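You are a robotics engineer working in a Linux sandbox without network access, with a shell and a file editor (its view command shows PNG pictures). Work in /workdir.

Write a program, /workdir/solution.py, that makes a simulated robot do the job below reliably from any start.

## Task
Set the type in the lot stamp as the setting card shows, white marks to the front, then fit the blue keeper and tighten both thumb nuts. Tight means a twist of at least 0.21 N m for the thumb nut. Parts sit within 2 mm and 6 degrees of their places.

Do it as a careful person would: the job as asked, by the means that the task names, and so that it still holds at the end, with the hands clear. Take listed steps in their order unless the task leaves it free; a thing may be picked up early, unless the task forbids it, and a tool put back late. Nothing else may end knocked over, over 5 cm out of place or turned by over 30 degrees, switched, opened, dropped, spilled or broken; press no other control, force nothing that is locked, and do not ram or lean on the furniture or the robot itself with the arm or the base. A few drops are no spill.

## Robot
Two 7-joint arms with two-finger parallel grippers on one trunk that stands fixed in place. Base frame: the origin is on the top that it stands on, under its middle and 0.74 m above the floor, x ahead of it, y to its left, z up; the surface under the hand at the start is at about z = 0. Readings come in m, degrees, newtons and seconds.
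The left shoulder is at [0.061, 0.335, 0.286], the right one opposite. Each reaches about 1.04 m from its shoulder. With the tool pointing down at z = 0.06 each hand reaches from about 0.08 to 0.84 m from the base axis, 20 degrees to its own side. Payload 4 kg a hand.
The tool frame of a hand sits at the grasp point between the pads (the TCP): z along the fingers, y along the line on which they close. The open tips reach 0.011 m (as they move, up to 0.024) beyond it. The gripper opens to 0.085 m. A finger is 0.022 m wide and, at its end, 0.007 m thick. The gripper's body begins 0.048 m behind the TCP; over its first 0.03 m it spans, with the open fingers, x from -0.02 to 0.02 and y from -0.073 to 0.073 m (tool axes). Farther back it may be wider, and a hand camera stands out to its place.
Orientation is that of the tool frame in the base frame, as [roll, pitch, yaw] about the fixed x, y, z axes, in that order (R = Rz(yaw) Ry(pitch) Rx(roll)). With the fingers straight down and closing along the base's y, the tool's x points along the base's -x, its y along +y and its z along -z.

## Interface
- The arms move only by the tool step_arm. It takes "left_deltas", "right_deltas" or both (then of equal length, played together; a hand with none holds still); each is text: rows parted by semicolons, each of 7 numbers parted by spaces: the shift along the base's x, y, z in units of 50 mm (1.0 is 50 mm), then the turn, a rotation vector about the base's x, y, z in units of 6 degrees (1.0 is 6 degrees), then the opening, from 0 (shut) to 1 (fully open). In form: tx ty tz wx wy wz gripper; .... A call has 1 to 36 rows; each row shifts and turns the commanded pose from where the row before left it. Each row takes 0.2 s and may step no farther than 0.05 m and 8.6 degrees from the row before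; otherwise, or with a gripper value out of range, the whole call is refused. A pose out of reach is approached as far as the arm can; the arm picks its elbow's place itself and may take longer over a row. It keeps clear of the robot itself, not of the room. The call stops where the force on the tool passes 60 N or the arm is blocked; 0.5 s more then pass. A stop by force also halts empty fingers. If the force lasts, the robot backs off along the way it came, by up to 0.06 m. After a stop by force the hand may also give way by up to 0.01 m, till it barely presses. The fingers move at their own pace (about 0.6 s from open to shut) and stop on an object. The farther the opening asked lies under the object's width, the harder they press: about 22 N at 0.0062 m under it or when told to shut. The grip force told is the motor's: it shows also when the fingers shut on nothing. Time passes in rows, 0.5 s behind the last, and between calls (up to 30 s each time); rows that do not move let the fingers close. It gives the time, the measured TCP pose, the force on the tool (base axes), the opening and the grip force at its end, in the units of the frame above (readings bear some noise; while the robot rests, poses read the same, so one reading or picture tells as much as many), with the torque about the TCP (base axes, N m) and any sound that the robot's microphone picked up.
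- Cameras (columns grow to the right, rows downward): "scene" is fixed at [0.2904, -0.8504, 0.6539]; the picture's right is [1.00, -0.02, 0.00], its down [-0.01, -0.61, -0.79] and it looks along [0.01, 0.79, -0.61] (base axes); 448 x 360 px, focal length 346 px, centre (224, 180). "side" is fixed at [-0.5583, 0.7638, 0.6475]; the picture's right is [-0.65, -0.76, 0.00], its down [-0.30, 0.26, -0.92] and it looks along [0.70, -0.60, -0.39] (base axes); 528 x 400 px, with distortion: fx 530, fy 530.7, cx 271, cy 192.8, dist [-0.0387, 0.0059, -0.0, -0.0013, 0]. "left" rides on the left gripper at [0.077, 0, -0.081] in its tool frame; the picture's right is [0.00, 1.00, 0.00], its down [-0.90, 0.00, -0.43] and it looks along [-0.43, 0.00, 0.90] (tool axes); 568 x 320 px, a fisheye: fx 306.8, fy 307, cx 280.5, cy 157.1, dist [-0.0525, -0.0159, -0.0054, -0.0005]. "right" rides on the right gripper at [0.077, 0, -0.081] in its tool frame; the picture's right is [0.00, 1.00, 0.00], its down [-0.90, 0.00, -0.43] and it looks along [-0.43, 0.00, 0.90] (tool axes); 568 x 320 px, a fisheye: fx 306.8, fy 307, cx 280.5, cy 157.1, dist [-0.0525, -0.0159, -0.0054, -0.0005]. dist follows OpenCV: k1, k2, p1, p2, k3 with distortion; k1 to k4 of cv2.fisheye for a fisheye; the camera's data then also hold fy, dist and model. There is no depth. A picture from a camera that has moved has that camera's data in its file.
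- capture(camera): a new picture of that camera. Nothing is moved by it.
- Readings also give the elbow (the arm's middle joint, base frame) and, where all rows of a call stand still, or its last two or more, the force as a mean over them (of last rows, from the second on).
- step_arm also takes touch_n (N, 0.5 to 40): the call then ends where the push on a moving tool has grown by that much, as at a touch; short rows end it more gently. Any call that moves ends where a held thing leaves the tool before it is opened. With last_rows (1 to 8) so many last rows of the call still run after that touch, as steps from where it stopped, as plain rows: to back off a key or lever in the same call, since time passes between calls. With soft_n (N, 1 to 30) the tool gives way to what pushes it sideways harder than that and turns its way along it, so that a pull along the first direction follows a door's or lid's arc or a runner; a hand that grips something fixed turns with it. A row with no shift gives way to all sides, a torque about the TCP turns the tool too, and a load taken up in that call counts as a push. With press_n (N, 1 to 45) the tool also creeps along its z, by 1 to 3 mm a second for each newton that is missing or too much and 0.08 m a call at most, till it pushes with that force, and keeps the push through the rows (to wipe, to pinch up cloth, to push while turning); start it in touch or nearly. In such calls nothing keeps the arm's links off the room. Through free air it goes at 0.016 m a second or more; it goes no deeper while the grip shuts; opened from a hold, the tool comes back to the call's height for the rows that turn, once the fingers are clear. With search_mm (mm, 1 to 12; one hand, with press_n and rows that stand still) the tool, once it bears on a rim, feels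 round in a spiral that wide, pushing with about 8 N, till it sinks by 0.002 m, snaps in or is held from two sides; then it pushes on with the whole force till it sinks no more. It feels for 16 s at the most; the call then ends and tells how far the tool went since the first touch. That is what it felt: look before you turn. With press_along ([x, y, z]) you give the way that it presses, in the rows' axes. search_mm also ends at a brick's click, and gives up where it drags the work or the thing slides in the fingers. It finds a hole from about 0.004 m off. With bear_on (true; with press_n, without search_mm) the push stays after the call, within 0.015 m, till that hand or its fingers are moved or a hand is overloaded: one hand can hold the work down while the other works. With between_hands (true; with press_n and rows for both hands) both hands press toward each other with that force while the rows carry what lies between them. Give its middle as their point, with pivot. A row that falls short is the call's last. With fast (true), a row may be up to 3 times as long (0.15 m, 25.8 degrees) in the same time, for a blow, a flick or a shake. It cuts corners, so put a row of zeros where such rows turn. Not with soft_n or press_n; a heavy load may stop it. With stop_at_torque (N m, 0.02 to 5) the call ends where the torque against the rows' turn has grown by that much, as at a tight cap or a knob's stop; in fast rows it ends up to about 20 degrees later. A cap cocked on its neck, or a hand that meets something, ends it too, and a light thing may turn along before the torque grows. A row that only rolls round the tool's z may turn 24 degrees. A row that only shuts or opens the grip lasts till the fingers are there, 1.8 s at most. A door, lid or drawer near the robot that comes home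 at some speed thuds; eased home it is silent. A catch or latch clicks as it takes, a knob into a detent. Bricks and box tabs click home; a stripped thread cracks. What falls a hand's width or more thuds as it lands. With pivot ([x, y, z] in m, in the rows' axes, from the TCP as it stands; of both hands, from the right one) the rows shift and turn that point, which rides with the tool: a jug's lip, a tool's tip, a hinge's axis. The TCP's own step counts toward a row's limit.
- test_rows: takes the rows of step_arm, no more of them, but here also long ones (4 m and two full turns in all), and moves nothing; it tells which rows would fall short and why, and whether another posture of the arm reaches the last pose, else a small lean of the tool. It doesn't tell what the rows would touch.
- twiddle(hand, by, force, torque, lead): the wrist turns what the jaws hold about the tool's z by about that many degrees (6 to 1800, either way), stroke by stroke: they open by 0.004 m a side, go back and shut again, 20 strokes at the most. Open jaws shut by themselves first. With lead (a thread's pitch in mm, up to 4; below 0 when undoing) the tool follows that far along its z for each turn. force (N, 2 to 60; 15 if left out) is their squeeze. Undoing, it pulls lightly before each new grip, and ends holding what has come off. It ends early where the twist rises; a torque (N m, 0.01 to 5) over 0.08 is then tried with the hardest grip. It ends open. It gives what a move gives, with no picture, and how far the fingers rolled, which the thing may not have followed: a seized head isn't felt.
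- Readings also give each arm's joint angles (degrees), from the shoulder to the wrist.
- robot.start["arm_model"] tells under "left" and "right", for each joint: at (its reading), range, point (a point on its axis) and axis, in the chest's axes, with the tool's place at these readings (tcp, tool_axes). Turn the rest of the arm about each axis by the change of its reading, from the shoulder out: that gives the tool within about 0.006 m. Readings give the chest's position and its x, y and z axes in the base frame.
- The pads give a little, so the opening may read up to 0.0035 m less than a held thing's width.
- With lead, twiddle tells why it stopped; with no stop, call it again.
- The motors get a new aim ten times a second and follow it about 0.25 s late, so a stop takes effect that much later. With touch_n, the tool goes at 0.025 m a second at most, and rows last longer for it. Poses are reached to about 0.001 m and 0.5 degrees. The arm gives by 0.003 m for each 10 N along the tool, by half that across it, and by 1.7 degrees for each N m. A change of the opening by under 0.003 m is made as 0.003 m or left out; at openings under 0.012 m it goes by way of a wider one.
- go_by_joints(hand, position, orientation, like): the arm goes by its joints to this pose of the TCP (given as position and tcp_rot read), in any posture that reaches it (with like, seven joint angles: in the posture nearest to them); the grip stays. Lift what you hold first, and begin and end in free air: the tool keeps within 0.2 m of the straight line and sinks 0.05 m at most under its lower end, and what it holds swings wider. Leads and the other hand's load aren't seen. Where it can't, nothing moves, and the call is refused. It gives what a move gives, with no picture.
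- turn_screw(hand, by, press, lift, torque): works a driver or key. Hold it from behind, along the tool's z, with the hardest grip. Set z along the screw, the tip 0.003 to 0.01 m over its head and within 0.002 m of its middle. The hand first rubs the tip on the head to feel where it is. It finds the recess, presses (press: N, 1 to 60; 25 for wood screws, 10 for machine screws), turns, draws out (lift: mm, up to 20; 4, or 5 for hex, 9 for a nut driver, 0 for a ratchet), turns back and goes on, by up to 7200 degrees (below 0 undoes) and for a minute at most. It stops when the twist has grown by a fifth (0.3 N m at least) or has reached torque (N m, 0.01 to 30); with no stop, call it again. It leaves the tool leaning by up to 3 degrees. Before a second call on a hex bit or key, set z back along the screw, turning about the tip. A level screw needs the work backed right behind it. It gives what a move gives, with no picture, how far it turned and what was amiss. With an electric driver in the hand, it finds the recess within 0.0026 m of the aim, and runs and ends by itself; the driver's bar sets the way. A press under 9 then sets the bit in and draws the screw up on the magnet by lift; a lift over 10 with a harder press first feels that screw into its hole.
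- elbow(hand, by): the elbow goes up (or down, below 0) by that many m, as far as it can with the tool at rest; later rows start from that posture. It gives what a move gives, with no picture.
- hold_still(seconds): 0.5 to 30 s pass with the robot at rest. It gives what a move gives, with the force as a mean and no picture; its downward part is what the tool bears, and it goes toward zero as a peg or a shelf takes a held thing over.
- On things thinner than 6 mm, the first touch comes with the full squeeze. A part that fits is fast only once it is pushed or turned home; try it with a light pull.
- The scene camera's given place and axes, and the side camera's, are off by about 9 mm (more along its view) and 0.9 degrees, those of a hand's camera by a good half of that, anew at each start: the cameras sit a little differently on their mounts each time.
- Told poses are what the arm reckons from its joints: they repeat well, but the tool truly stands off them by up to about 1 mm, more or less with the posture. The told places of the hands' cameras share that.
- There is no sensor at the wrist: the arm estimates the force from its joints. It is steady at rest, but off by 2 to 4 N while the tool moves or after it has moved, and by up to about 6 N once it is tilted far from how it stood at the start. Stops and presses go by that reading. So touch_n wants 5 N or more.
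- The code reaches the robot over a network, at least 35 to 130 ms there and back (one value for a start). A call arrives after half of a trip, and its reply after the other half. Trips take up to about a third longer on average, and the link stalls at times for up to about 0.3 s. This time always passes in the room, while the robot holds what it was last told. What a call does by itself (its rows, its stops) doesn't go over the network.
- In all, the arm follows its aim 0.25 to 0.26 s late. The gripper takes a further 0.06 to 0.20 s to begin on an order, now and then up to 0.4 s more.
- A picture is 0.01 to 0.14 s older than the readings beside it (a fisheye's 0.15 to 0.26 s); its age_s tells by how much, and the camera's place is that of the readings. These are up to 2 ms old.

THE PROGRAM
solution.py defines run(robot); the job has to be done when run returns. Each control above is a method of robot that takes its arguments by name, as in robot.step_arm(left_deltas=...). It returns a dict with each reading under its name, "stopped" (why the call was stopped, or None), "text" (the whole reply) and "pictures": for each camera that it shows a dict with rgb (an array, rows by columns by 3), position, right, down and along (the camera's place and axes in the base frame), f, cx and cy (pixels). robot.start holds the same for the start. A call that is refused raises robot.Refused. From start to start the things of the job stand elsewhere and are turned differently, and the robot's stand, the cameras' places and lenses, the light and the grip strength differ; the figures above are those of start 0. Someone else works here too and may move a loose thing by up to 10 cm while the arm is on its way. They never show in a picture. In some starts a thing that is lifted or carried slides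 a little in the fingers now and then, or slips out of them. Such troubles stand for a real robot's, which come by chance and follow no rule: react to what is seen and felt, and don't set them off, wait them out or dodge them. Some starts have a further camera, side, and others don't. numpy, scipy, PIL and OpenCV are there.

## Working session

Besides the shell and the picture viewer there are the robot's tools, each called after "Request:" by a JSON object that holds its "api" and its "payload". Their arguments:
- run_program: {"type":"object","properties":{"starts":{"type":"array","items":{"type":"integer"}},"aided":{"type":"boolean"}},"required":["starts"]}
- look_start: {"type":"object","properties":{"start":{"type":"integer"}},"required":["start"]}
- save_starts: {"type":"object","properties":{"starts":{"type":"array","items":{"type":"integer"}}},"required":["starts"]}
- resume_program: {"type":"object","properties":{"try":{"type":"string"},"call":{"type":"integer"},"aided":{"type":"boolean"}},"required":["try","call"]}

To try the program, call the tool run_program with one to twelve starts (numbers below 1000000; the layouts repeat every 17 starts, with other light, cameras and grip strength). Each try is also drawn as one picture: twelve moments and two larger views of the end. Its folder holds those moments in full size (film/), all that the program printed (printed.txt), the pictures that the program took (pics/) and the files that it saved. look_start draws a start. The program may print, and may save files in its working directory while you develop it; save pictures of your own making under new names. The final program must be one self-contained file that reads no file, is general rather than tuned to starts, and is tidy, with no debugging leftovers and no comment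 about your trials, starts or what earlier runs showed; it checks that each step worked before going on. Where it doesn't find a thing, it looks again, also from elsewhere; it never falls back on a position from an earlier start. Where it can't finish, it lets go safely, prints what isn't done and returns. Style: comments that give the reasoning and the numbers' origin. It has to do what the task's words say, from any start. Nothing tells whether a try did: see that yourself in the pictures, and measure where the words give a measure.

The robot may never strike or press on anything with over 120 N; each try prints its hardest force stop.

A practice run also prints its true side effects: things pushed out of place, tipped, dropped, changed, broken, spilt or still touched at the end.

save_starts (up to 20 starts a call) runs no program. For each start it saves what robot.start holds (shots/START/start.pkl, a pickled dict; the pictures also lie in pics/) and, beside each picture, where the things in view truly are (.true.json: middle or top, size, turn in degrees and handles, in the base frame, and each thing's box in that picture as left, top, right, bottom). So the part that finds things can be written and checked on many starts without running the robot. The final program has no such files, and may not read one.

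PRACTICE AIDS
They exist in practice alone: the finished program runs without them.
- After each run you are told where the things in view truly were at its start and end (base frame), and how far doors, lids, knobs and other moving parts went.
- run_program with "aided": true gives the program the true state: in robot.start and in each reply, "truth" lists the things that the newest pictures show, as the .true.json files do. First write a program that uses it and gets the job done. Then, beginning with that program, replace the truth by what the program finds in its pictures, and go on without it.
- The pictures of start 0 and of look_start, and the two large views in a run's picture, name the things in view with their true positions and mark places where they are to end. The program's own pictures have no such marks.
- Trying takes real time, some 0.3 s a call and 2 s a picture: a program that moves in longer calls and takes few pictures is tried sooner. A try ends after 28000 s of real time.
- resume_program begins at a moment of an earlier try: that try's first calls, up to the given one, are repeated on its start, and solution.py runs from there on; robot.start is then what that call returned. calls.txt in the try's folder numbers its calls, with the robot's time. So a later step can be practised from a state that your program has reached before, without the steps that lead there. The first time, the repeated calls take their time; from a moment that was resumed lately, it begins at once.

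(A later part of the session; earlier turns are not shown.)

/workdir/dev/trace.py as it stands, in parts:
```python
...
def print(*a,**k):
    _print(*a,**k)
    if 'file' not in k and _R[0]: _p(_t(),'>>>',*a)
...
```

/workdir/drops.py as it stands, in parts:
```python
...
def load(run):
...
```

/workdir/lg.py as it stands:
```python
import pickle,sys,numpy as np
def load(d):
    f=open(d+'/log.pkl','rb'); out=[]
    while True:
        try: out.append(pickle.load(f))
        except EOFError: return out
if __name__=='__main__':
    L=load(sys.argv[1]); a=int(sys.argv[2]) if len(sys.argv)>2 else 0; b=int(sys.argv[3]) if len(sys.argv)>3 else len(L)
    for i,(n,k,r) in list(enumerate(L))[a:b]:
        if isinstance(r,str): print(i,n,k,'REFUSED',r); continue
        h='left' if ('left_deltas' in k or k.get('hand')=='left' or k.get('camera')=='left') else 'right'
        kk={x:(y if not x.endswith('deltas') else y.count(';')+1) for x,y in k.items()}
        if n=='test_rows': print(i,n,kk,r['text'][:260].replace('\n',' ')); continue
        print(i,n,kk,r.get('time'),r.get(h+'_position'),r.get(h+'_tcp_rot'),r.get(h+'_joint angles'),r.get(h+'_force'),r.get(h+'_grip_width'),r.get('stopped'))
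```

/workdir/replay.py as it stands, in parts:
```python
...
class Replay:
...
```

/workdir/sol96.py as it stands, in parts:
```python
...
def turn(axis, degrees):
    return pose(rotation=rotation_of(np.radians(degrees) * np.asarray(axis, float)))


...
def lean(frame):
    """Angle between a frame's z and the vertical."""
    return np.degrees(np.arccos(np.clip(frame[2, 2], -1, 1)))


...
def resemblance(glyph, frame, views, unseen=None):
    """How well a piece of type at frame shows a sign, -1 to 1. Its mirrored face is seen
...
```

Request:
{"api": "run_program", "payload": {"starts": [1,3,5,7,10,13], "aided": true}}

```text
start 1: the program ran to its end; ended at 1492 s after 861 calls; force stops 0; side effects: none; picture: runs/057_start1/film.png
truly, at the start (base frame, m): letter p type middle [0.355, -0.238, 0.027], turned -90.0 degrees; figure seven type middle [0.355, 0.404, 0.027], turned -90.0 degrees; brass spacer middle [0.273, -0.47, 0.017], turned 72.0 degrees; figure two type middle [0.245, 0.362, 0.027], turned -90.0 degrees; figure five type middle [0.245, 0.236, 0.027], turned -90.0 degrees; figure four type middle [0.245, 0.278, 0.027], turned -90.0 degrees; figure three type middle [0.245, 0.32, 0.027], turned -90.0 degrees; brass spacer middle [0.163, -0.267, 0.017], turned -56.0 degrees; letter g type middle [0.355, 0.278, 0.027], turned -90.0 degrees; letter r type middle [0.355, -0.28, 0.027], turned -90.0 degrees; letter k type middle [0.355, -0.196, 0.027], turned -90.0 degrees; figure one type middle [0.245, 0.404, 0.027], turned -90.0 degrees; keeper plate middle [0.142, 0.067, 0.004], turned 72.0 degrees; thumb nut middle [0.183, -0.113, 0.008], turned -79.0 degrees; thumb nut middle [0.231, -0.308, 0.008], turned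 155.0 degrees; setting card middle [0.555, -0.096, 0.133], turned -91.0 degrees
truly, at the end (base frame, m): letter p type middle [0.325, -0.073, 0.039], turned 90.0 degrees; figure seven type middle [0.325, -0.056, 0.039], turned -90.0 degrees; brass spacer middle [0.325, 0.046, 0.037], turned 90.0 degrees; figure two type middle [0.325, -0.022, 0.039], turned -90.0 degrees; figure five type middle [0.325, -0.005, 0.039], turned -90.0 degrees; figure four type middle [0.325, 0.012, 0.039], turned -89.0 degrees; figure three type middle [0.325, 0.029, 0.039], turned -90.0 degrees; brass spacer middle [0.325, -0.039, 0.037], turned -90.0 degrees; letter g type middle [0.325, 0.063, 0.039], turned -90.0 degrees; letter r type middle [0.325, 0.08, 0.039], turned -90.0 degrees; letter k type middle [0.325, 0.097, 0.039], turned -90.0 degrees; figure one type middle [0.325, 0.114, 0.039], turned -90.0 degrees; keeper plate middle [0.142, 0.067, 0.004], turned 72.0 degrees; thumb nut middle [0.183, -0.113, 0.008], turned -79.0 degrees; thumb nut middle [0.231, -0.308, 0.008], turned 155.0 degrees; type chase middle [0.325, 0.02, 0.033], turned -90.0 degrees
Trying again for pocket 7: the piece of type has slipped out of the fingers.
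Trying again for pocket 10: the spacer has slipped out of the fingers.
Trying again for pocket 10: the spacer has slipped out of the fingers.
Trying again for pocket 11: the piece of type has slipped out of the fingers.
Trying again for pocket 12: the piece of type has slipped out of the fingers.
Trying again for pocket 12: the piece of type has slipped out of the fingers.
Trying again for pocket 12: the piece of type is not in its seat.
Stopped, because pocket 12 does not show what the card asks for. Not done: the keeper, the left thumb nut, the right thumb nut.

start 3: the program ran to its end; ended at 3535 s after 1884 calls; force stops 0; side effects: none; picture: runs/057_start3/film.png
truly, at the start (base frame, m): letter p type middle [0.405, -0.288, 0.027], turned -90.0 degrees; figure seven type middle [0.405, 0.354, 0.027], turned -90.0 degrees; brass spacer middle [0.286, -0.148, 0.017], turned -107.0 degrees; figure two type middle [0.295, 0.312, 0.027], turned -90.0 degrees; figure five type middle [0.295, 0.186, 0.027], turned -90.0 degrees; figure four type middle [0.295, 0.228, 0.027], turned -90.0 degrees; figure three type middle [0.295, 0.27, 0.027], turned -90.0 degrees; brass spacer middle [0.226, -0.161, 0.017], turned 90.0 degrees; letter g type middle [0.405, 0.228, 0.027], turned -90.0 degrees; letter r type middle [0.405, -0.33, 0.027], turned -90.0 degrees; letter k type middle [0.405, -0.246, 0.027], turned -90.0 degrees; figure one type middle [0.295, 0.354, 0.027], turned -90.0 degrees; keeper plate middle [0.184, 0.002, 0.004], turned -67.0 degrees; thumb nut middle [0.351, -0.272, 0.008], turned -85.0 degrees; thumb nut middle [0.337, -0.379, 0.008], turned -39.0 degrees; setting card middle [0.556, -0.028, 0.133], turned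 -91.0 degrees
truly, at the end (base frame, m): letter p type middle [0.375, -0.124, 0.039], turned -90.0 degrees; figure seven type middle [0.375, -0.107, 0.039], turned -90.0 degrees; brass spacer middle [0.375, -0.09, 0.037], turned 90.0 degrees; figure two type middle [0.375, -0.073, 0.039], turned -89.0 degrees; figure five type middle [0.375, -0.056, 0.039], turned -90.0 degrees; figure four type middle [0.375, -0.039, 0.039], turned -90.0 degrees; figure three type middle [0.375, -0.021, 0.039], turned -90.0 degrees; brass spacer middle [0.375, -0.005, 0.037], turned 90.0 degrees; letter g type middle [0.375, 0.012, 0.039], turned -90.0 degrees; letter r type middle [0.375, 0.029, 0.039], turned -91.0 degrees; letter k type middle [0.375, 0.047, 0.039], turned -90.0 degrees; figure one type middle [0.375, 0.064, 0.039], turned -90.0 degrees; keeper plate middle [0.374, -0.03, 0.05], turned 90.0 degrees; thumb nut middle [0.375, 0.092, 0.062], turned 164.0 degrees; thumb nut middle [0.375, -0.152, 0.062], turned -158.0 degrees; type chase middle [0.375, -0.03, 0.033], turned -90.0 degrees
Trying again for pocket 1: the piece of type has slipped out of the fingers.
Trying again for pocket 1: the piece of type has slipped out of the fingers.
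Trying again for pocket 3: the piece of type has slipped out of the fingers.
Trying again for pocket 3: the piece of type has slipped out of the fingers.
Trying again for pocket 3: the piece of type has slipped out of the fingers.
Trying again for pocket 3: the piece of type has slipped out of the fingers.
Trying again for pocket 3: the piece of type has slipped out of the fingers.
Trying again for pocket 3: the piece of type does not go into its place.
Trying again for pocket 5: the spacer has slipped.
Trying again for pocket 6: the piece of type has slipped out of the fingers.
Trying again for pocket 6: the piece of type has slipped out of the fingers.
Trying again for pocket 7: the piece of type has slipped out of the fingers.
Trying again for pocket 7: the piece of type has slipped out of the fingers.
Trying again for pocket 8: the piece of type is not in its place.
Trying again for pocket 8: the piece of type has slipped out of the fingers.
   REFUSED go_by_joints it found no way there; nothing moved
Trying again for pocket 8: the piece of type has slipped out of the fingers.
Trying again for pocket 8: the piece of type has slipped out of the fingers.
Trying again for pocket 9: the piece of type has slipped out of the fingers.
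Trying again for pocket 11: the fingers did not close on the piece of type.
Trying again for pocket 11: the piece of type has slipped out of the fingers.
Trying again for pocket 11: the piece of type has slipped out of the fingers.
Trying again for pocket 11: the piece of type has slipped out of the fingers.
Trying again for pocket 11: the piece of type has slipped out of the fingers.
Trying again for pocket 11: the fingers did not close on the piece of type.
The stamp is set, the keeper is on and both nuts are tight.

start 5: the program ran to its end; ended at 1848 s after 878 calls; force stops 0; side effects: none; picture: runs/057_start5/film.png
truly, at the start (base frame, m): letter p type middle [0.405, -0.388, 0.027], turned -90.0 degrees; figure seven type middle [0.405, 0.254, 0.027], turned -90.0 degrees; brass spacer middle [0.371, -0.448, 0.017], turned -30.0 degrees; figure two type middle [0.295, 0.212, 0.027], turned -90.0 degrees; figure five type middle [0.295, 0.086, 0.027], turned -90.0 degrees; figure four type middle [0.295, 0.128, 0.027], turned -90.0 degrees; figure three type middle [0.295, 0.17, 0.027], turned -90.0 degrees; brass spacer middle [0.214, -0.314, 0.017], turned -148.0 degrees; letter g type middle [0.405, 0.128, 0.027], turned -90.0 degrees; letter r type middle [0.405, -0.43, 0.027], turned -90.0 degrees; letter k type middle [0.405, -0.346, 0.027], turned -90.0 degrees; figure one type middle [0.295, 0.254, 0.027], turned -90.0 degrees; keeper plate middle [0.263, -0.09, 0.004], turned -77.0 degrees; thumb nut middle [0.313, -0.3, 0.008], turned -66.0 degrees; thumb nut middle [0.32, -0.444, 0.008], turned -31.0 degrees; setting card middle [0.564, -0.029, 0.133], turned -84.0 degrees
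truly, at the end (base frame, m): letter p type middle [0.375, -0.223, 0.039], turned -90.0 degrees; figure seven type middle [0.375, -0.206, 0.039], turned -90.0 degrees; brass spacer middle [0.375, -0.105, 0.037], turned 90.0 degrees; figure two type middle [0.375, -0.173, 0.039], turned -90.0 degrees; figure five type middle [0.375, -0.155, 0.039], turned -90.0 degrees; figure four type middle [0.375, -0.139, 0.039], turned -90.0 degrees; figure three type middle [0.375, -0.122, 0.039], turned -90.0 degrees; brass spacer middle [0.375, -0.189, 0.037], turned 90.0 degrees; letter g type middle [0.375, -0.087, 0.039], turned -89.0 degrees; letter r type middle [0.375, -0.071, 0.039], turned -90.0 degrees; letter k type middle [0.375, -0.054, 0.039], turned -90.0 degrees; figure one type middle [0.375, -0.036, 0.039], turned -90.0 degrees; keeper plate middle [0.376, -0.13, 0.05], turned 90.0 degrees; thumb nut middle [0.375, -0.008, 0.062], turned 174.0 degrees; thumb nut middle [0.375, -0.252, 0.062], turned -143.0 degrees; type chase middle [0.375, -0.13, 0.033], turned -90.0 degrees
Trying again for pocket 3: the piece of type has slipped out of the fingers.
Trying again for pocket 7: the piece of type has slipped out of the fingers.
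Trying again for pocket 7: the piece of type has slipped out of the fingers.
Trying again for pocket 7: the piece of type has slipped out of the fingers.
Trying again for pocket 7: the piece of type has slipped out of the fingers.
Trying again for pocket 9: the piece of type has slipped out of the fingers.
Trying again for pocket 11: the piece of type has slipped out of the fingers.
Trying again for the left thumb nut: the thumb nut has slipped out of the fingers.
The stamp is set, the keeper is on and both nuts are tight.

start 7: the program ran to its end; ended at 2382 s after 1122 calls; force stops 0; side effects: none; picture: runs/057_start7/film.png
truly, at the start (base frame, m): letter p type middle [0.405, -0.288, 0.027], turned -90.0 degrees; figure seven type middle [0.405, 0.354, 0.027], turned -90.0 degrees; brass spacer middle [0.218, -0.293, 0.017], turned -141.0 degrees; figure two type middle [0.295, 0.312, 0.027], turned -90.0 degrees; figure five type middle [0.295, 0.186, 0.027], turned -90.0 degrees; figure four type middle [0.295, 0.228, 0.027], turned -90.0 degrees; figure three type middle [0.295, 0.27, 0.027], turned -90.0 degrees; brass spacer middle [0.257, -0.175, 0.017], turned -28.0 degrees; letter g type middle [0.405, 0.228, 0.027], turned -90.0 degrees; letter r type middle [0.405, -0.33, 0.027], turned -90.0 degrees; letter k type middle [0.405, -0.246, 0.027], turned -90.0 degrees; figure one type middle [0.295, 0.354, 0.027], turned -90.0 degrees; keeper plate middle [0.205, 0.002, 0.004], turned 101.0 degrees; thumb nut middle [0.279, -0.247, 0.008], turned 124.0 degrees; thumb nut middle [0.341, -0.286, 0.008], turned -63.0 degrees; letter j type middle [0.405, 0.186, 0.027], turned -90.0 degrees
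truly, at the end (base frame, m): letter p type middle [0.375, -0.124, 0.039], turned -90.0 degrees; figure seven type middle [0.375, -0.107, 0.039], turned -90.0 degrees; brass spacer middle [0.375, -0.004, 0.037], turned 90.0 degrees; figure two type middle [0.375, -0.072, 0.039], turned -90.0 degrees; figure five type middle [0.375, -0.056, 0.039], turned -90.0 degrees; figure four type middle [0.375, -0.038, 0.039], turned -91.0 degrees; figure three type middle [0.375, -0.021, 0.039], turned -90.0 degrees; brass spacer middle [0.375, -0.089, 0.037], turned -90.0 degrees; letter g type middle [0.375, 0.013, 0.039], turned -90.0 degrees; letter r type middle [0.375, 0.03, 0.039], turned -90.0 degrees; letter k type middle [0.375, 0.047, 0.039], turned -90.0 degrees; figure one type middle [0.375, 0.064, 0.039], turned -90.0 degrees; keeper plate middle [0.375, -0.029, 0.05], turned -90.0 degrees; thumb nut middle [0.375, -0.152, 0.062], turned 22.0 degrees; thumb nut middle [0.375, 0.092, 0.062], turned -169.0 degrees; type chase middle [0.375, -0.03, 0.033], turned -90.0 degrees
Trying again for pocket 1: the piece of type has slipped out of the fingers.
Trying again for pocket 6: the piece of type has slipped out of the fingers.
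Trying again for pocket 6: the piece of type has slipped out of the fingers.
   REFUSED go_by_joints it found no way there; nothing moved
Trying again for pocket 6: the piece of type has slipped out of the fingers.
Trying again for pocket 6: the piece of type has slipped out of the fingers.
Trying again for pocket 8: the piece of type has slipped out of the fingers.
Trying again for pocket 10: the spacer has slipped out of the fingers.
Trying again for pocket 12: the piece of type has slipped out of the fingers.
The stamp is set, the keeper is on and both nuts are tight.

start 10: the program ran to its end; ended at 4268 s after 2423 calls; force stops 0; side effects: none; picture: runs/057_start10/film.png
truly, at the start (base frame, m): letter p type middle [0.224, -0.066, 0.027], turned -135.0 degrees; figure seven type middle [0.678, 0.388, 0.027], turned -135.0 degrees; brass spacer middle [0.09, -0.063, 0.017], turned -131.0 degrees; figure two type middle [0.571, 0.436, 0.027], turned -135.0 degrees; figure five type middle [0.482, 0.347, 0.027], turned -135.0 degrees; figure four type middle [0.511, 0.377, 0.027], turned -135.0 degrees; figure three type middle [0.541, 0.406, 0.027], turned -135.0 degrees; brass spacer middle [0.12, -0.08, 0.01], turned 40.0 degrees; letter g type middle [0.589, 0.299, 0.027], turned -135.0 degrees; letter r type middle [0.194, -0.096, 0.027], turned -135.0 degrees; letter k type middle [0.254, -0.036, 0.027], turned -135.0 degrees; figure one type middle [0.6, 0.466, 0.027], turned -135.0 degrees; keeper plate middle [0.268, 0.386, 0.004], turned 9.0 degrees; thumb nut middle [0.211, 0.074, 0.008], turned -155.0 degrees; thumb nut middle [0.123, 0.069, 0.008], turned 55.0 degrees; setting card middle [0.49, -0.034, 0.133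], turned -131.0 degrees
truly, at the end (base frame, m): letter p type middle [0.224, -0.066, 0.027], turned -135.0 degrees; figure seven type middle [0.678, 0.388, 0.027], turned -135.0 degrees; brass spacer middle [0.404, 0.156, 0.037], turned -136.0 degrees; figure two type middle [0.356, 0.108, 0.039], turned 45.0 degrees; figure five type middle [0.367, 0.12, 0.039], turned -135.0 degrees; figure four type middle [0.379, 0.132, 0.039], turned -134.0 degrees; figure three type middle [0.391, 0.144, 0.039], turned -135.0 degrees; brass spacer middle [0.1, 0.28, 0.01], turned -123.0 degrees; letter g type middle [0.416, 0.168, 0.039], turned -135.0 degrees; letter r type middle [0.427, 0.18, 0.039], turned -135.0 degrees; letter k type middle [0.44, 0.192, 0.039], turned -135.0 degrees; figure one type middle [0.452, 0.204, 0.039], turned -135.0 degrees; keeper plate middle [0.268, 0.386, 0.004], turned 9.0 degrees; thumb nut middle [0.211, 0.074, 0.008], turned -155.0 degrees; thumb nut middle [0.123, 0.069, 0.008], turned 55.0 degrees; type chase middle [0.385, 0.138, 0.033], turned -135.0 degrees
he fingers.
Trying again for pocket 6: the piece of type has slipped out of the fingers.
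Trying again for pocket 6: the piece of type has slipped out of the fingers.
Trying again for pocket 6: the piece of type has slipped out of the fingers.
Trying again for pocket 6: the piece of type has slipped out of the fingers.
Trying again for pocket 9: the piece of type has slipped out of the fingers.
Trying again for pocket 9: the piece of type has slipped out of the fingers.
Trying again for pocket 10: the right arm finds no way to [0.301 0.195 0.15 ].
While freeing the hand: the spacer has slipped out of the fingers.
Trying again for pocket 10: the spacer has slipped out of the fingers.
Trying again for pocket 10: there is no way to take the spacer.
Trying again for pocket 10: there is no way to take the spacer.
Trying again for pocket 10: there is no way to take the spacer.
Trying again for pocket 10: there is no way to take the spacer.
Trying again for pocket 10: there is no way to take the spacer.
Trying again for pocket 10: there is no way to take the spacer.
Trying again for pocket 10: there is no way to take the spacer.
Trying again for pocket 10: there is no way to take the spacer.
Trying again for pocket 10: there is no way to take the spacer.
Trying again for pocket 10: there is no way to take the spacer.
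Trying again for pocket 10: there is no way to take the spacer.
Trying again for pocket 10: there is no way to take the spacer.
Trying again for pocket 10: there is no way to take the spacer.
Trying again for pocket 10: there is no way to take the spacer.
Trying again for pocket 10: there is no way to take the spacer.
Trying again for pocket 10: there is no way to take the spacer.
Trying again for pocket 10: there is no way to take the spacer.
Trying again for pocket 10: there is no way to take the spacer.
Trying again for pocket 10: there is no way to take the spacer.
Trying again for pocket 10: there is no way to take the spacer.
Trying again for pocket 10: there is no way to take the spacer.
Trying again for pocket 10: there is no way to take the spacer.
Trying again for pocket 10: there is no way to take the spacer.
Trying again for pocket 10: there is no way to take the spacer.
Trying again for pocket 10: there is no way to take the spacer.
Trying again for pocket 10: there is no way to take the spacer.
Stopped, because the spacer could not be fitted. Not done: pocket 10, pocket 11, pocket 12, the keeper, the left thumb nut, the right thumb nut.

start 13: the program ran to its end; ended at 3644 s after 1893 calls; force stops 0; side effects: none; picture: runs/057_start13/film.png
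truly, at the start (base frame, m): letter p type middle [0.405, -0.388, 0.027], turned -90.0 degrees; figure seven type middle [0.405, 0.254, 0.027], turned -90.0 degrees; brass spacer middle [0.568, -0.452, 0.017], turned 98.0 degrees; figure two type middle [0.295, 0.212, 0.027], turned -90.0 degrees; figure five type middle [0.295, 0.086, 0.027], turned -90.0 degrees; figure four type middle [0.295, 0.128, 0.027], turned -90.0 degrees; figure three type middle [0.295, 0.17, 0.027], turned -90.0 degrees; brass spacer middle [0.494, -0.364, 0.017], turned -160.0 degrees; letter g type middle [0.405, 0.128, 0.027], turned -90.0 degrees; letter r type middle [0.405, -0.43, 0.027], turned -90.0 degrees; letter k type middle [0.405, -0.346, 0.027], turned -90.0 degrees; figure one type middle [0.295, 0.254, 0.027], turned -90.0 degrees; keeper plate middle [0.164, -0.148, 0.004], turned -46.0 degrees; thumb nut middle [0.28, -0.294, 0.008], turned -86.0 degrees; thumb nut middle [0.322, -0.485, 0.008], turned 126.0 degrees; letter j type middle [0.405, 0.086, 0.027], turned -90.0 degrees
truly, at the end (base frame, m): letter p type middle [0.375, -0.224, 0.039], turned -90.0 degrees; figure seven type middle [0.375, -0.206, 0.039], turned -90.0 degrees; brass spacer middle [0.375, -0.19, 0.037], turned 90.0 degrees; figure two type middle [0.375, -0.173, 0.039], turned -90.0 degrees; figure five type middle [0.375, -0.156, 0.039], turned -90.0 degrees; figure four type middle [0.375, -0.139, 0.039], turned -90.0 degrees; figure three type middle [0.375, -0.121, 0.039], turned -90.0 degrees; brass spacer middle [0.375, -0.105, 0.037], turned 90.0 degrees; letter g type middle [0.375, -0.088, 0.039], turned -91.0 degrees; letter r type middle [0.375, -0.07, 0.039], turned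 -90.0 degrees; letter k type middle [0.375, -0.054, 0.039], turned -90.0 degrees; figure one type middle [0.375, -0.037, 0.039], turned -90.0 degrees; keeper plate middle [0.374, -0.131, 0.05], turned 90.0 degrees; thumb nut middle [0.375, -0.008, 0.062], turned 159.0 degrees; thumb nut middle [0.375, -0.252, 0.062], turned -162.0 degrees; type chase middle [0.375, -0.13, 0.033], turned -90.0 degrees
Trying again for pocket 2: the piece of type has slipped out of the fingers.
Trying again for pocket 2: the piece of type has slipped out of the fingers.
Trying again for pocket 4: the piece of type has slipped out of the fingers.
Trying again for pocket 5: the spacer is not in its place.
Trying again for pocket 5: the spacer has slipped out of the fingers.
Trying again for pocket 5: the spacer has slipped out of the fingers.
Trying again for pocket 5: the spacer has slipped out of the fingers.
Trying again for pocket 7: the piece of type has slipped out of the fingers.
Trying again for pocket 8: the piece of type has slipped out of the fingers.
Trying again for pocket 9: the piece of type has slipped out of the fingers.
Trying again for pocket 9: the piece of type has slipped out of the fingers.
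Trying again for pocket 9: the piece of type has slipped out of the fingers.
Trying again for pocket 9: the piece of type has slipped out of the fingers.
Trying again for pocket 9: the piece of type has slipped out of the fingers.
Trying again for pocket 9: the piece of type has slipped out of the fingers.
Trying again for pocket 9: the piece of type has slipped out of the fingers.
Trying again for pocket 9: the piece of type has slipped out of the fingers.
Trying again for pocket 9: the piece of type has slipped out of the fingers.
Trying again for pocket 9: the piece of type has slipped out of the fingers.
Trying again for pocket 9: the piece of type has slipped out of the fingers.
Trying again for the right thumb nut: the fingers did not close on the thumb nut.
The stamp is set, the keeper is on and both nuts are tight.
```

```bash
cd /workdir && grep -n "pocket 12" runs/057_start1/trace.txt | head -3; awk '/== pocket 12/{f=1} f' runs/057_start1/trace.txt | cut -c1-160 | head -130
```

```text
258:1239.1 #710 next_move == pocket 12 piece of type right 0/0 
264:1264.5 #724 >>> Trying again for pocket 12: the piece of type has slipped out of the fingers.
281:1354.9 #770 next_move == pocket 12 piece of type right 32/0 DETOUR
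1239.1 #710 next_move == pocket 12 piece of type right 0/0 
1253.3 #715 confirm True (258.2 30.0 8.0|0.8 0.0) sup 0.78 like 0.75
1258.3 #719 confirm True (258.3 29.7 8.0|0.4 0.0) sup 0.78 like 0.85
1263.0 #722 lift hold (-2.1 -0.0 -38.8|0.0 -0.1 0.0) w 19.9
1263.0 #723 DROP at (258.7 29.5 86.1|1.0 0.2)
1264.5 #724 insert TROUBLE the piece of type has slipped out of the fingers
1264.5 #724 >>> Trying again for pocket 12: the piece of type has slipped out of the fingers.
1268.2 #727 free_hand 
1280.5 #732 locate_chase sup 0.92 0.92 0.92 0.92 (325.0, 20.4, -90.04)
1293.0 #737 confirm False (258.3 30.1 8.0|1.5 0.0) sup 0.33 like 
1302.5 #743 confirm True (-341.6 29.5 8.0|-0.6 0.0) sup 0.83 like 0.86
1302.5 #743 confirm True (-299.6 29.5 8.0|-0.3 0.0) sup 0.74 like 0.80
1302.5 #743 confirm False (-215.8 29.9 8.0|1.7 0.0) sup 0.00 like 
1305.8 #747 confirm True (-215.9 29.4 8.0|-0.0 0.0) sup 0.70 like 0.76
1305.8 #747 roll_call missing []
1317.6 #752 look_down [ 0.21 -0.    0.  ]
1321.0 #756 look_down [0.31 0.06 0.  ]
1321.0 #756 sightings n=2 0.48(265 35 12) 0.16(285 160 60) 0.14(625 -5 12) 0.13(590 0 60) 0.12(120 0 12)
1344.8 #766 recognise TYPE n=2 cov 0.75 sup 0.78 (256.8 27.6 12.1|177.4 31.2)
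1354.9 #770 recognise TYPE n=3 cov 0.80 sup 0.80 (256.7 27.7 13.0|178.4 31.6)
1354.9 #770 seek (256.7 27.7 13.0|178.4 31.6)
1354.9 #770 relocate 
1354.9 #770 recover 
1354.9 #770 next_move == pocket 12 piece of type right 32/0 DETOUR
1369.8 #774 confirm True (256.7 26.8 13.0|-179.9 31.6) sup 0.90 like 0.99
1375.0 #778 confirm True (256.7 27.0 13.0|-179.5 31.6) sup 0.75 like 1.00
1379.9 #781 lift hold (-5.9 0.0 -43.6|0.2 -0.2 -90.0) w 14.0
1396.8 #788 put_down 
1403.8 #792 look_at_front right 0.49
1403.8 #792 confirm True (39.8 -99.5 0.0|-4.3 0.0) sup 0.74 like 0.59
1403.8 #792 find_front (39.8 -99.5 0.0|175.7 0.0) 0.13 False
1403.8 #792 identify (39.8 -99.5 0.0|175.7 0.0) False
1403.8 #792 next_move == pocket 12 piece of type right 0/0 
1408.5 #796 confirm True (40.0 -99.8 0.0|179.4 0.0) sup 0.94 like 0.70
1413.5 #800 confirm True (39.9 -99.5 0.0|-178.6 0.0) sup 0.84 like 0.79
1418.1 #803 lift hold (-3.3 -0.0 -38.4|0.0 0.0 0.0) w 19.9
1419.0 #805 DROP at (39.6 -99.7 87.0|179.4 0.0)
1420.6 #806 insert TROUBLE the piece of type has slipped out of the fingers
1420.6 #806 >>> Trying again for pocket 12: the piece of type has slipped out of the fingers.
1424.1 #809 free_hand 
1429.8 #813 locate_chase sup 0.87 0.87 0.87 0.87 (325.1, 20.2, -90.05)
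1436.7 #817 confirm True (38.8 -99.7 0.0|-3.7 0.0) sup 0.88 like 0.61
1436.7 #817 recover 
1436.7 #817 next_move == pocket 12 piece of type right 0/0 
1439.7 #821 confirm True (38.9 -100.0 0.0|-5.6 0.0) sup 0.91 like 0.59
1444.8 #825 confirm True (39.0 -100.0 0.0|-5.4 0.0) sup 1.00 like 0.52
1449.4 #828 lift hold (-2.5 -0.0 -39.0|-0.0 0.1 -0.0) w 19.9
1453.2 #832 sight_load (94.3 -0.1 85.2|-0.1 0.4) hold (-2.0 -0.7 -39.0|-0.0 0.1 0.0) sup  like 0.97
1453.2 #832 sight_seat sup 0.97 0.97 0.97 0.97 chase (324.8, 20.3, -89.94)
1456.2 #835 sight_load (93.5 -0.0 36.8|-0.2 0.1) hold (-2.0 -0.7 -39.0|-0.0 0.1 0.0) sup  like 0.99
1456.2 #835 sight_seat sup 0.53 0.81 0.12 0.60 chase (324.8, 20.3, -89.97)
1459.4 #836 insert (93.6 -0.8 20.2|-0.1 0.1) F [0.5, -0.4, 1.5]
1463.3 #840 confirm False (93.5 0.0 20.0|0.0 0.0) sup 0.80 like 0.46
1463.3 #840 >>> Trying again for pocket 12: the piece of type is not in its seat.
1464.8 #841 free_hand 
1470.9 #845 locate_chase sup 0.88 0.88 0.88 0.88 (325.0, 20.3, -90.02)
1477.8 #849 confirm True (93.1 0.2 20.0|0.2 0.0) sup 0.89 0.99 0.99 0.87 like 0.56
1477.8 #849 is_seated True
1477.8 #849 recover True
1483.7 #853 locate_chase sup 0.88 0.88 0.88 0.87 (324.9, 20.4, -89.91)
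1488.0 #857 look_at_front right 0.68
1488.0 #857 check_row TROUBLE pocket 12 does not show what the card asks for
1488.0 #857 >>> Stopped, because pocket 12 does not show what the card asks for. Not done: the keeper, the left thumb nut, the right thumb nut.
1488.9 #858 free_hand 
1490.4 #860 free_hand 
```

```bash
cd /workdir && awk '/== pocket 9/{f=1} f' runs/057_start10/trace.txt | cut -c1-160 | grep -v "confirm False.*sup 0.00" | head -130
```

```text
1926.3 #1067 next_move == pocket 9 piece of type left 0/0 
1931.2 #1071 confirm True (-342.0 -80.1 8.0|-0.2 0.0) sup 0.87 like 0.83
1936.3 #1075 confirm True (-340.9 -80.1 8.0|0.3 0.0) sup 0.88 like 0.83
1940.8 #1078 lift hold (-1.0 -0.0 -38.9|0.0 -0.2 0.0) w 20.0
1944.0 #1080 insert TROUBLE the piece of type has slipped out of the fingers
1944.0 #1080 >>> Trying again for pocket 9: the piece of type has slipped out of the fingers.
1947.4 #1083 free_hand 
1959.1 #1088 locate_chase sup 0.94 0.94 0.94 0.93 (386.4, 137.9, -135.01)
1973.0 #1094 confirm True (258.2 29.9 8.0|0.2 0.0) sup 0.82 like 0.73
1979.2 #1098 confirm True (-382.9 29.1 8.0|0.2 0.0) sup 0.78 like 0.82
1979.2 #1098 confirm True (-339.2 29.1 8.0|1.9 0.0) sup 0.67 like 0.96
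1979.2 #1098 confirm False (-299.6 28.7 8.0|-1.0 0.0) sup 0.73 like 0.00
1982.7 #1102 confirm True (-299.4 29.5 8.0|0.9 0.0) sup 0.79 like 0.78
1982.7 #1102 confirm False (-215.5 29.6 8.0|0.9 0.0) sup 0.73 like 0.00
1986.1 #1106 confirm True (-215.4 29.0 8.0|1.2 0.0) sup 0.74 like 0.75
1986.1 #1106 roll_call missing []
1998.8 #1112 look_down [-0.18 -0.02  0.  ]
2002.1 #1116 look_down [-0.08  0.04  0.  ]
2002.1 #1116 sightings n=2 0.49(-165 5 35) 0.38(80 0 60) 0.35(110 5 12) 0.30(40 0 60) 0.22(320 -190 60)
2027.0 #1127 recognise TYPE n=2 cov 0.64 sup 0.90 (-166.9 4.6 0.0|-179.5 0.0)
2027.0 #1127 seek (-166.9 4.6 0.0|-179.5 0.0)
2027.0 #1127 relocate 
2027.0 #1127 recover 
2040.3 #1131 look_at_front left 0.50
2040.3 #1131 confirm True (-167.5 5.1 0.0|-179.0 0.0) sup 0.88 like 0.86
2040.3 #1131 find_front (-167.5 5.1 0.0|1.0 0.0) 0.13 False
2040.3 #1131 identify (-167.5 5.1 0.0|1.0 0.0) False
2040.3 #1131 next_move == pocket 9 piece of type left 0/0 
2047.6 #1135 confirm True (-167.1 4.5 0.0|0.7 0.0) sup 0.90 like 0.82
2052.7 #1139 confirm True (-165.9 4.3 0.0|-0.2 0.0) sup 0.92 like 0.84
2057.3 #1142 lift hold (-1.6 -0.0 -38.8|-0.0 -0.1 0.0) w 20.0
2057.3 #1143 DROP at (-165.9 4.2 87.0|0.4 0.2)
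2058.8 #1144 insert TROUBLE the piece of type has slipped out of the fingers
2058.8 #1144 >>> Trying again for pocket 9: the piece of type has slipped out of the fingers.
2062.4 #1147 free_hand 
2074.1 #1152 locate_chase sup 0.94 0.94 0.94 0.94 (386.0, 138.3, -134.97)
2087.1 #1157 confirm True (-167.4 5.2 0.0|-172.4 0.0) sup 0.92 like 0.69
2087.1 #1157 recover 
2087.1 #1157 next_move == pocket 9 piece of type left 0/0 
2096.0 #1161 confirm True (-168.0 5.2 0.0|-174.5 0.0) sup 0.86 like 0.68
2101.1 #1165 confirm True (-168.4 5.5 0.0|-172.6 0.0) sup 0.78 like 0.66
2105.7 #1168 lift hold (-2.3 -0.0 -38.9|0.0 0.1 -0.0) w 20.0
2114.4 #1172 sight_load (43.4 -0.2 84.8|0.1 0.1) hold (-2.3 0.0 -40.8|-0.0 0.1 -0.0) sup  like 0.78
2114.4 #1172 sight_seat sup 0.85 0.96 0.95 0.95 chase (385.8, 137.9, -134.98)
2117.4 #1175 sight_load (42.4 -0.3 37.3|0.1 0.2) hold (-2.3 0.0 -40.8|-0.0 0.1 -0.0) sup  like 0.91
2117.4 #1175 sight_seat sup 0.65 0.66 0.64 0.63 chase (385.6, 137.8, -134.88)
2125.8 #1177 wiggle 0.0014 (42.8 0.3 20.4|-0.0 0.1)
2127.2 #1178 insert (42.8 0.3 20.4|-0.1 0.2) F [-1.4, 1.6, 1.4]
2131.3 #1182 confirm True (42.3 0.4 20.0|-0.0 0.0) sup 0.87 like 0.65
2131.3 #1182 next_move == pocket 10 spacer left 15/15 DETOUR
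2139.7 #1186 confirm True (342.6 -17.1 10.0|-5.9 90.0) sup 0.84 like 1.00
2144.8 #1190 confirm True (343.0 -15.3 10.0|-5.5 90.0) sup 0.87 like 0.88
2149.5 #1193 lift hold (12.8 0.0 -14.9|80.3 -80.3 -61.5) w 14.0
2163.2 #1200 put_down 
2163.2 #1200 next_move == pocket 10 spacer right 30/60 DETOUR
2191.3 #1208 confirm True (79.2 -65.3 10.0|-0.1 90.0) sup 0.93 like 1.00
2196.2 #1212 confirm True (79.0 -66.3 10.0|-0.5 90.0) sup 0.79 like 1.00
2201.1 #1215 lift hold (-9.5 0.0 -27.5|46.5 46.5 81.0) w 14.0
2212.6 #1219 call right go_by_joints  
2212.6 #1219 put_down TROUBLE the right arm finds no way to [0.301 0.195 0.15 ]
2212.6 #1219 >>> Trying again for pocket 10: the right arm finds no way to [0.301 0.195 0.15 ].
2222.0 #1225 put_down TROUBLE the spacer has slipped out of the fingers
2222.0 #1225 >>> While freeing the hand: the spacer has slipped out of the fingers.
2226.2 #1228 free_hand 
2230.2 #1232 locate_chase sup 0.87 0.87 0.87 0.87 (385.7, 138.5, -135.02)
2236.7 #1236 confirm True (258.2 29.8 8.0|-0.7 0.0) sup 0.65 like 0.73
2238.9 #1237 call right elbow  
2252.5 #1245 confirm True (-383.3 30.4 8.0|-0.7 0.0) sup 0.85 like 0.80
2252.5 #1245 confirm True (-338.9 30.3 8.0|0.2 0.0) sup 0.67 like 0.96
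2252.5 #1245 confirm False (-299.5 30.3 8.0|0.9 0.0) sup 0.62 like 0.00
2264.9 #1252 confirm True (-299.4 30.1 8.0|1.1 0.0) sup 0.71 like 0.77
2264.9 #1252 confirm False (-215.5 29.9 8.0|1.2 0.0) sup 0.66 like 0.00
2268.3 #1256 confirm True (-215.8 30.5 8.0|1.5 0.0) sup 0.81 like 0.78
2268.3 #1256 roll_call missing []
2280.2 #1261 look_down [ 0.03 -0.11  0.  ]
2283.5 #1265 look_down [ 0.13 -0.05  0.  ]
2283.5 #1265 sightings n=2 0.46(115 -55 12) 0.14(170 140 60)
2301.3 #1274 recognise SPACER n=2 cov 0.97 sup 0.87 (119.5 -36.4 7.0|30.4 90.0)
2301.3 #1274 seek (119.5 -36.4 7.0|30.4 90.0)
2301.3 #1274 relocate 
2301.3 #1274 recover 
2301.3 #1274 next_move == pocket 10 spacer left 0/0 DETOUR
2320.2 #1278 confirm True (119.5 -35.2 7.0|30.3 90.0) sup 0.73 like 1.00
2324.8 #1282 confirm True (119.9 -34.1 7.0|29.8 90.0) sup 0.84 like 1.00
2329.4 #1285 lift hold (18.3 0.0 -23.7|-0.0 -90.0 0.0) w 20.0
2342.8 #1292 put_down 
2342.8 #1292 next_move == pocket 10 spacer left 45/45 DETOUR
2365.4 #1295 call left go_by_joints  
2369.8 #1299 confirm True (93.8 -81.8 7.0|0.1 90.0) sup 0.91 like 0.99
2374.7 #1303 confirm True (88.9 -80.5 7.0|3.2 90.0) sup 0.57 like 0.99
2379.6 #1306 lift hold (-1.1 -0.0 -29.4|-68.9 0.0 -166.3) w 20.0
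2380.4 #1307 DROP at (89.3 -81.2 117.6|-179.6 90.0)
2381.8 #1308 put_down TROUBLE the spacer has slipped out of the fingers
2381.8 #1308 >>> Trying again for pocket 10: the spacer has slipped out of the fingers.
2385.6 #1311 free_hand 
2391.3 #1315 locate_chase sup 0.93 0.93 0.93 0.93 (386.0, 138.6, -134.96)
2404.2 #1320 confirm True (258.8 29.6 8.0|-0.4 0.0) sup 0.62 like 0.74
2410.5 #1324 confirm True (-382.1 29.9 8.0|-0.5 0.0) sup 0.73 like 0.82
2410.5 #1324 confirm True (-338.3 29.6 8.0|-1.5 0.0) sup 0.73 like 0.97
2410.5 #1324 confirm False (-299.0 30.2 8.0|1.0 0.0) sup 0.97 like 0.00
2413.9 #1328 confirm True (-298.4 29.7 8.0|0.4 0.0) sup 0.79 like 0.77
2413.9 #1328 confirm False (-215.5 30.6 8.0|1.4 0.0) sup 0.70 like 0.00
2417.3 #1332 confirm True (-214.7 29.5 8.0|0.9 0.0) sup 0.80 like 0.75
2417.3 #1332 roll_call missing []
2421.3 #1333 call left elbow  
2433.0 #1338 look_down [ 0.02 -0.11  0.  ]
2452.3 #1341 call left go_by_joints  
2457.0 #1345 look_down [ 0.12 -0.05  0.  ]
2457.0 #1345 sightings n=2 0.36(90 -270 60) 0.16(105 -300 12) 0.15(175 140 60)
2469.5 #1353 recognise SPACER n=2 cov 0.81 sup 0.69 (104.9 -317.3 18.0|-168.0 90.0)
2484.7 #1358 recognise SPACER n=3 cov 0.76 sup 0.57 (104.6 -317.1 18.0|-168.8 90.0)
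2498.5 #1362 recognise SPACER n=4 cov 0.83 sup 0.61 (102.8 -310.5 26.6|-174.0 142.5)
2498.5 #1362 seek (102.8 -310.5 26.6|-174.0 142.5)
2498.5 #1362 relocate 
2498.5 #1362 recover 
2498.5 #1362 next_move TROUBLE there is no way to take the spacer
2498.5 #1362 >>> Trying again for pocket 10: there is no way to take the spacer.
2512.4 #1363 free_hand 
2524.1 #1368 locate_chase sup 0.94 0.94 0.94 0.94 (387.0, 137.7, -135.15)
2529.7 #1372 look_down [ 0.05 -0.33  0.  ]
2545.2 #1377 look_down [ 0.15 -0.27  0.  ]
2545.2 #1377 sightings n=2 0.45(105 -305 12)
2559.9 #1380 call left go_by_joints  
2570.6 #1388 recognise SPACER n=2 cov 0.82 sup 0.65 (99.8 -292.7 2.3|-168.6 44.7)
2581.9 #1392 recognise SPACER n=3 cov 0.80 sup 0.77 (106.0 -319.2 18.0|-168.5 90.0)
2581.9 #1392 seek (106.0 -319.2 18.0|-168.5 90.0)
2581.9 #1392 relocate 
2581.9 #1392 recover 
2581.9 #1392 next_move TROUBLE there is no way to take the spacer
2581.9 #1392 >>> Trying again for pocket 10: there is no way to take the spacer.
```

```bash
cd /workdir && cat replay.py && cat > t66.py <<'EOF'
import sol96 as S, numpy as np, sys, os
from replay import Replay
import io, contextlib
run=sys.argv[1]; out=[]
_l=S.likeness
def lk(part,frame,views,others=()):
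    r=_l(part,frame,views,others)
    if part.shape is S.TYPE and S.lean(frame)<25 and not part.tumbled and r>0.4:
        a=S.resemblance(part.glyph,frame,views); b=S.resemblance(part.glyph,frame@S.turn(S.Z,180),views)
        out.append((names.get(id(part),'?'),a,b))
    return r
S.likeness=lk
names={}
_s=S.survey
def sv(room):
    r=_s(room)
    for p,c in zip(r,'1KRG_3452_7P'): names[id(p)]=c
    return r
S.survey=sv
try:
    with contextlib.redirect_stdout(io.StringIO()): S.run(Replay(run))
except BaseException as e: print('ended',type(e).__name__,str(e)[:60])
import pickle; pickle.dump(out,open('/tmp/both_%s.pkl'%run,'wb'))
EOF
export OMP_NUM_THREADS=1 OPENBLAS_NUM_THREADS=1; time (ls runs | grep ^055 | head -8 | xargs -P2 -n1 timeout 270 python3 t66.py)
```

```text
import lg
class Replay:
    class Refused(Exception): pass
    def __init__(s,run): s.L=lg.load('runs/'+run); s.start=s.L[0][2]; s.i=0
    def __getattr__(s,name):
        def f(**k):
            s.i+=1; n,_,r=s.L[s.i]; assert n==name,(s.i,n,name)
            if isinstance(r,str): raise s.Refused(r)
            return r
        return f
Still running in the background as job /tmp/bash_jobs.1000/381e53da7d82 (pid 15643).
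```

```bash
cd /workdir && cat /tmp/bash_jobs.1000/381e53da7d82/std{out,err} | tail; ls /tmp/both_*; python3 - <<'EOF'
import pickle,glob,numpy as np
D=sum((pickle.load(open(f,'rb')) for f in glob.glob('/tmp/both_*.pkl')),[])
for c in '1KRG34527P':
    a=np.array([d[1:] for d in D if d[0]==c])
    if len(a): print(c,len(a),'right min/med %.2f %.2f'%(a[:,0].min(),np.median(a[:,0])),'wrong med/max %.2f %.2f'%(np.median(a[:,1]),a[:,1].max()),'diff',np.sort(a[:,0]-a[:,1])[[0,1,2,len(a)//2]].round(2))
EOF
```

```text
    def __getattr__(s,name):
        def f(**k):
            s.i+=1; n,_,r=s.L[s.i]; assert n==name,(s.i,n,name)
            if isinstance(r,str): raise s.Refused(r)
            return r
        return f

real	11m3.163s
user	18m24.549s
sys	0m5.167s
/tmp/both_055_start112.pkl
/tmp/both_055_start113.pkl
/tmp/both_055_start129.pkl
/tmp/both_055_start146.pkl
/tmp/both_055_start163.pkl
/tmp/both_055_start69.pkl
/tmp/both_055_start72.pkl
1 28 right min/med 0.76 0.85 wrong med/max 0.85 0.89 diff [-0.03 -0.03 -0.03  0.  ]
K 28 right min/med 0.86 0.90 wrong med/max 0.58 0.61 diff [0.26 0.28 0.28 0.32]
R 28 right min/med 0.74 0.78 wrong med/max 0.52 0.64 diff [0.19 0.21 0.21 0.3 ]
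G 28 right min/med 0.80 0.87 wrong med/max 0.50 0.55 diff [0.32 0.32 0.32 0.38]
3 28 right min/med 0.90 0.92 wrong med/max 0.54 0.59 diff [0.32 0.36 0.36 0.38]
4 31 right min/med 0.80 0.86 wrong med/max 0.58 0.64 diff [0.19 0.21 0.21 0.26]
5 28 right min/med 0.89 0.92 wrong med/max 0.85 0.89 diff [0.04 0.04 0.04 0.06]
2 31 right min/med 0.83 0.86 wrong med/max 0.70 0.74 diff [0.13 0.13 0.13 0.15]
7 28 right min/med 0.93 0.96 wrong med/max 0.64 0.82 diff [0.11 0.16 0.18 0.32]
P 28 right min/med 0.84 0.90 wrong med/max 0.53 0.75 diff [0.17 0.19 0.19 0.35]
```

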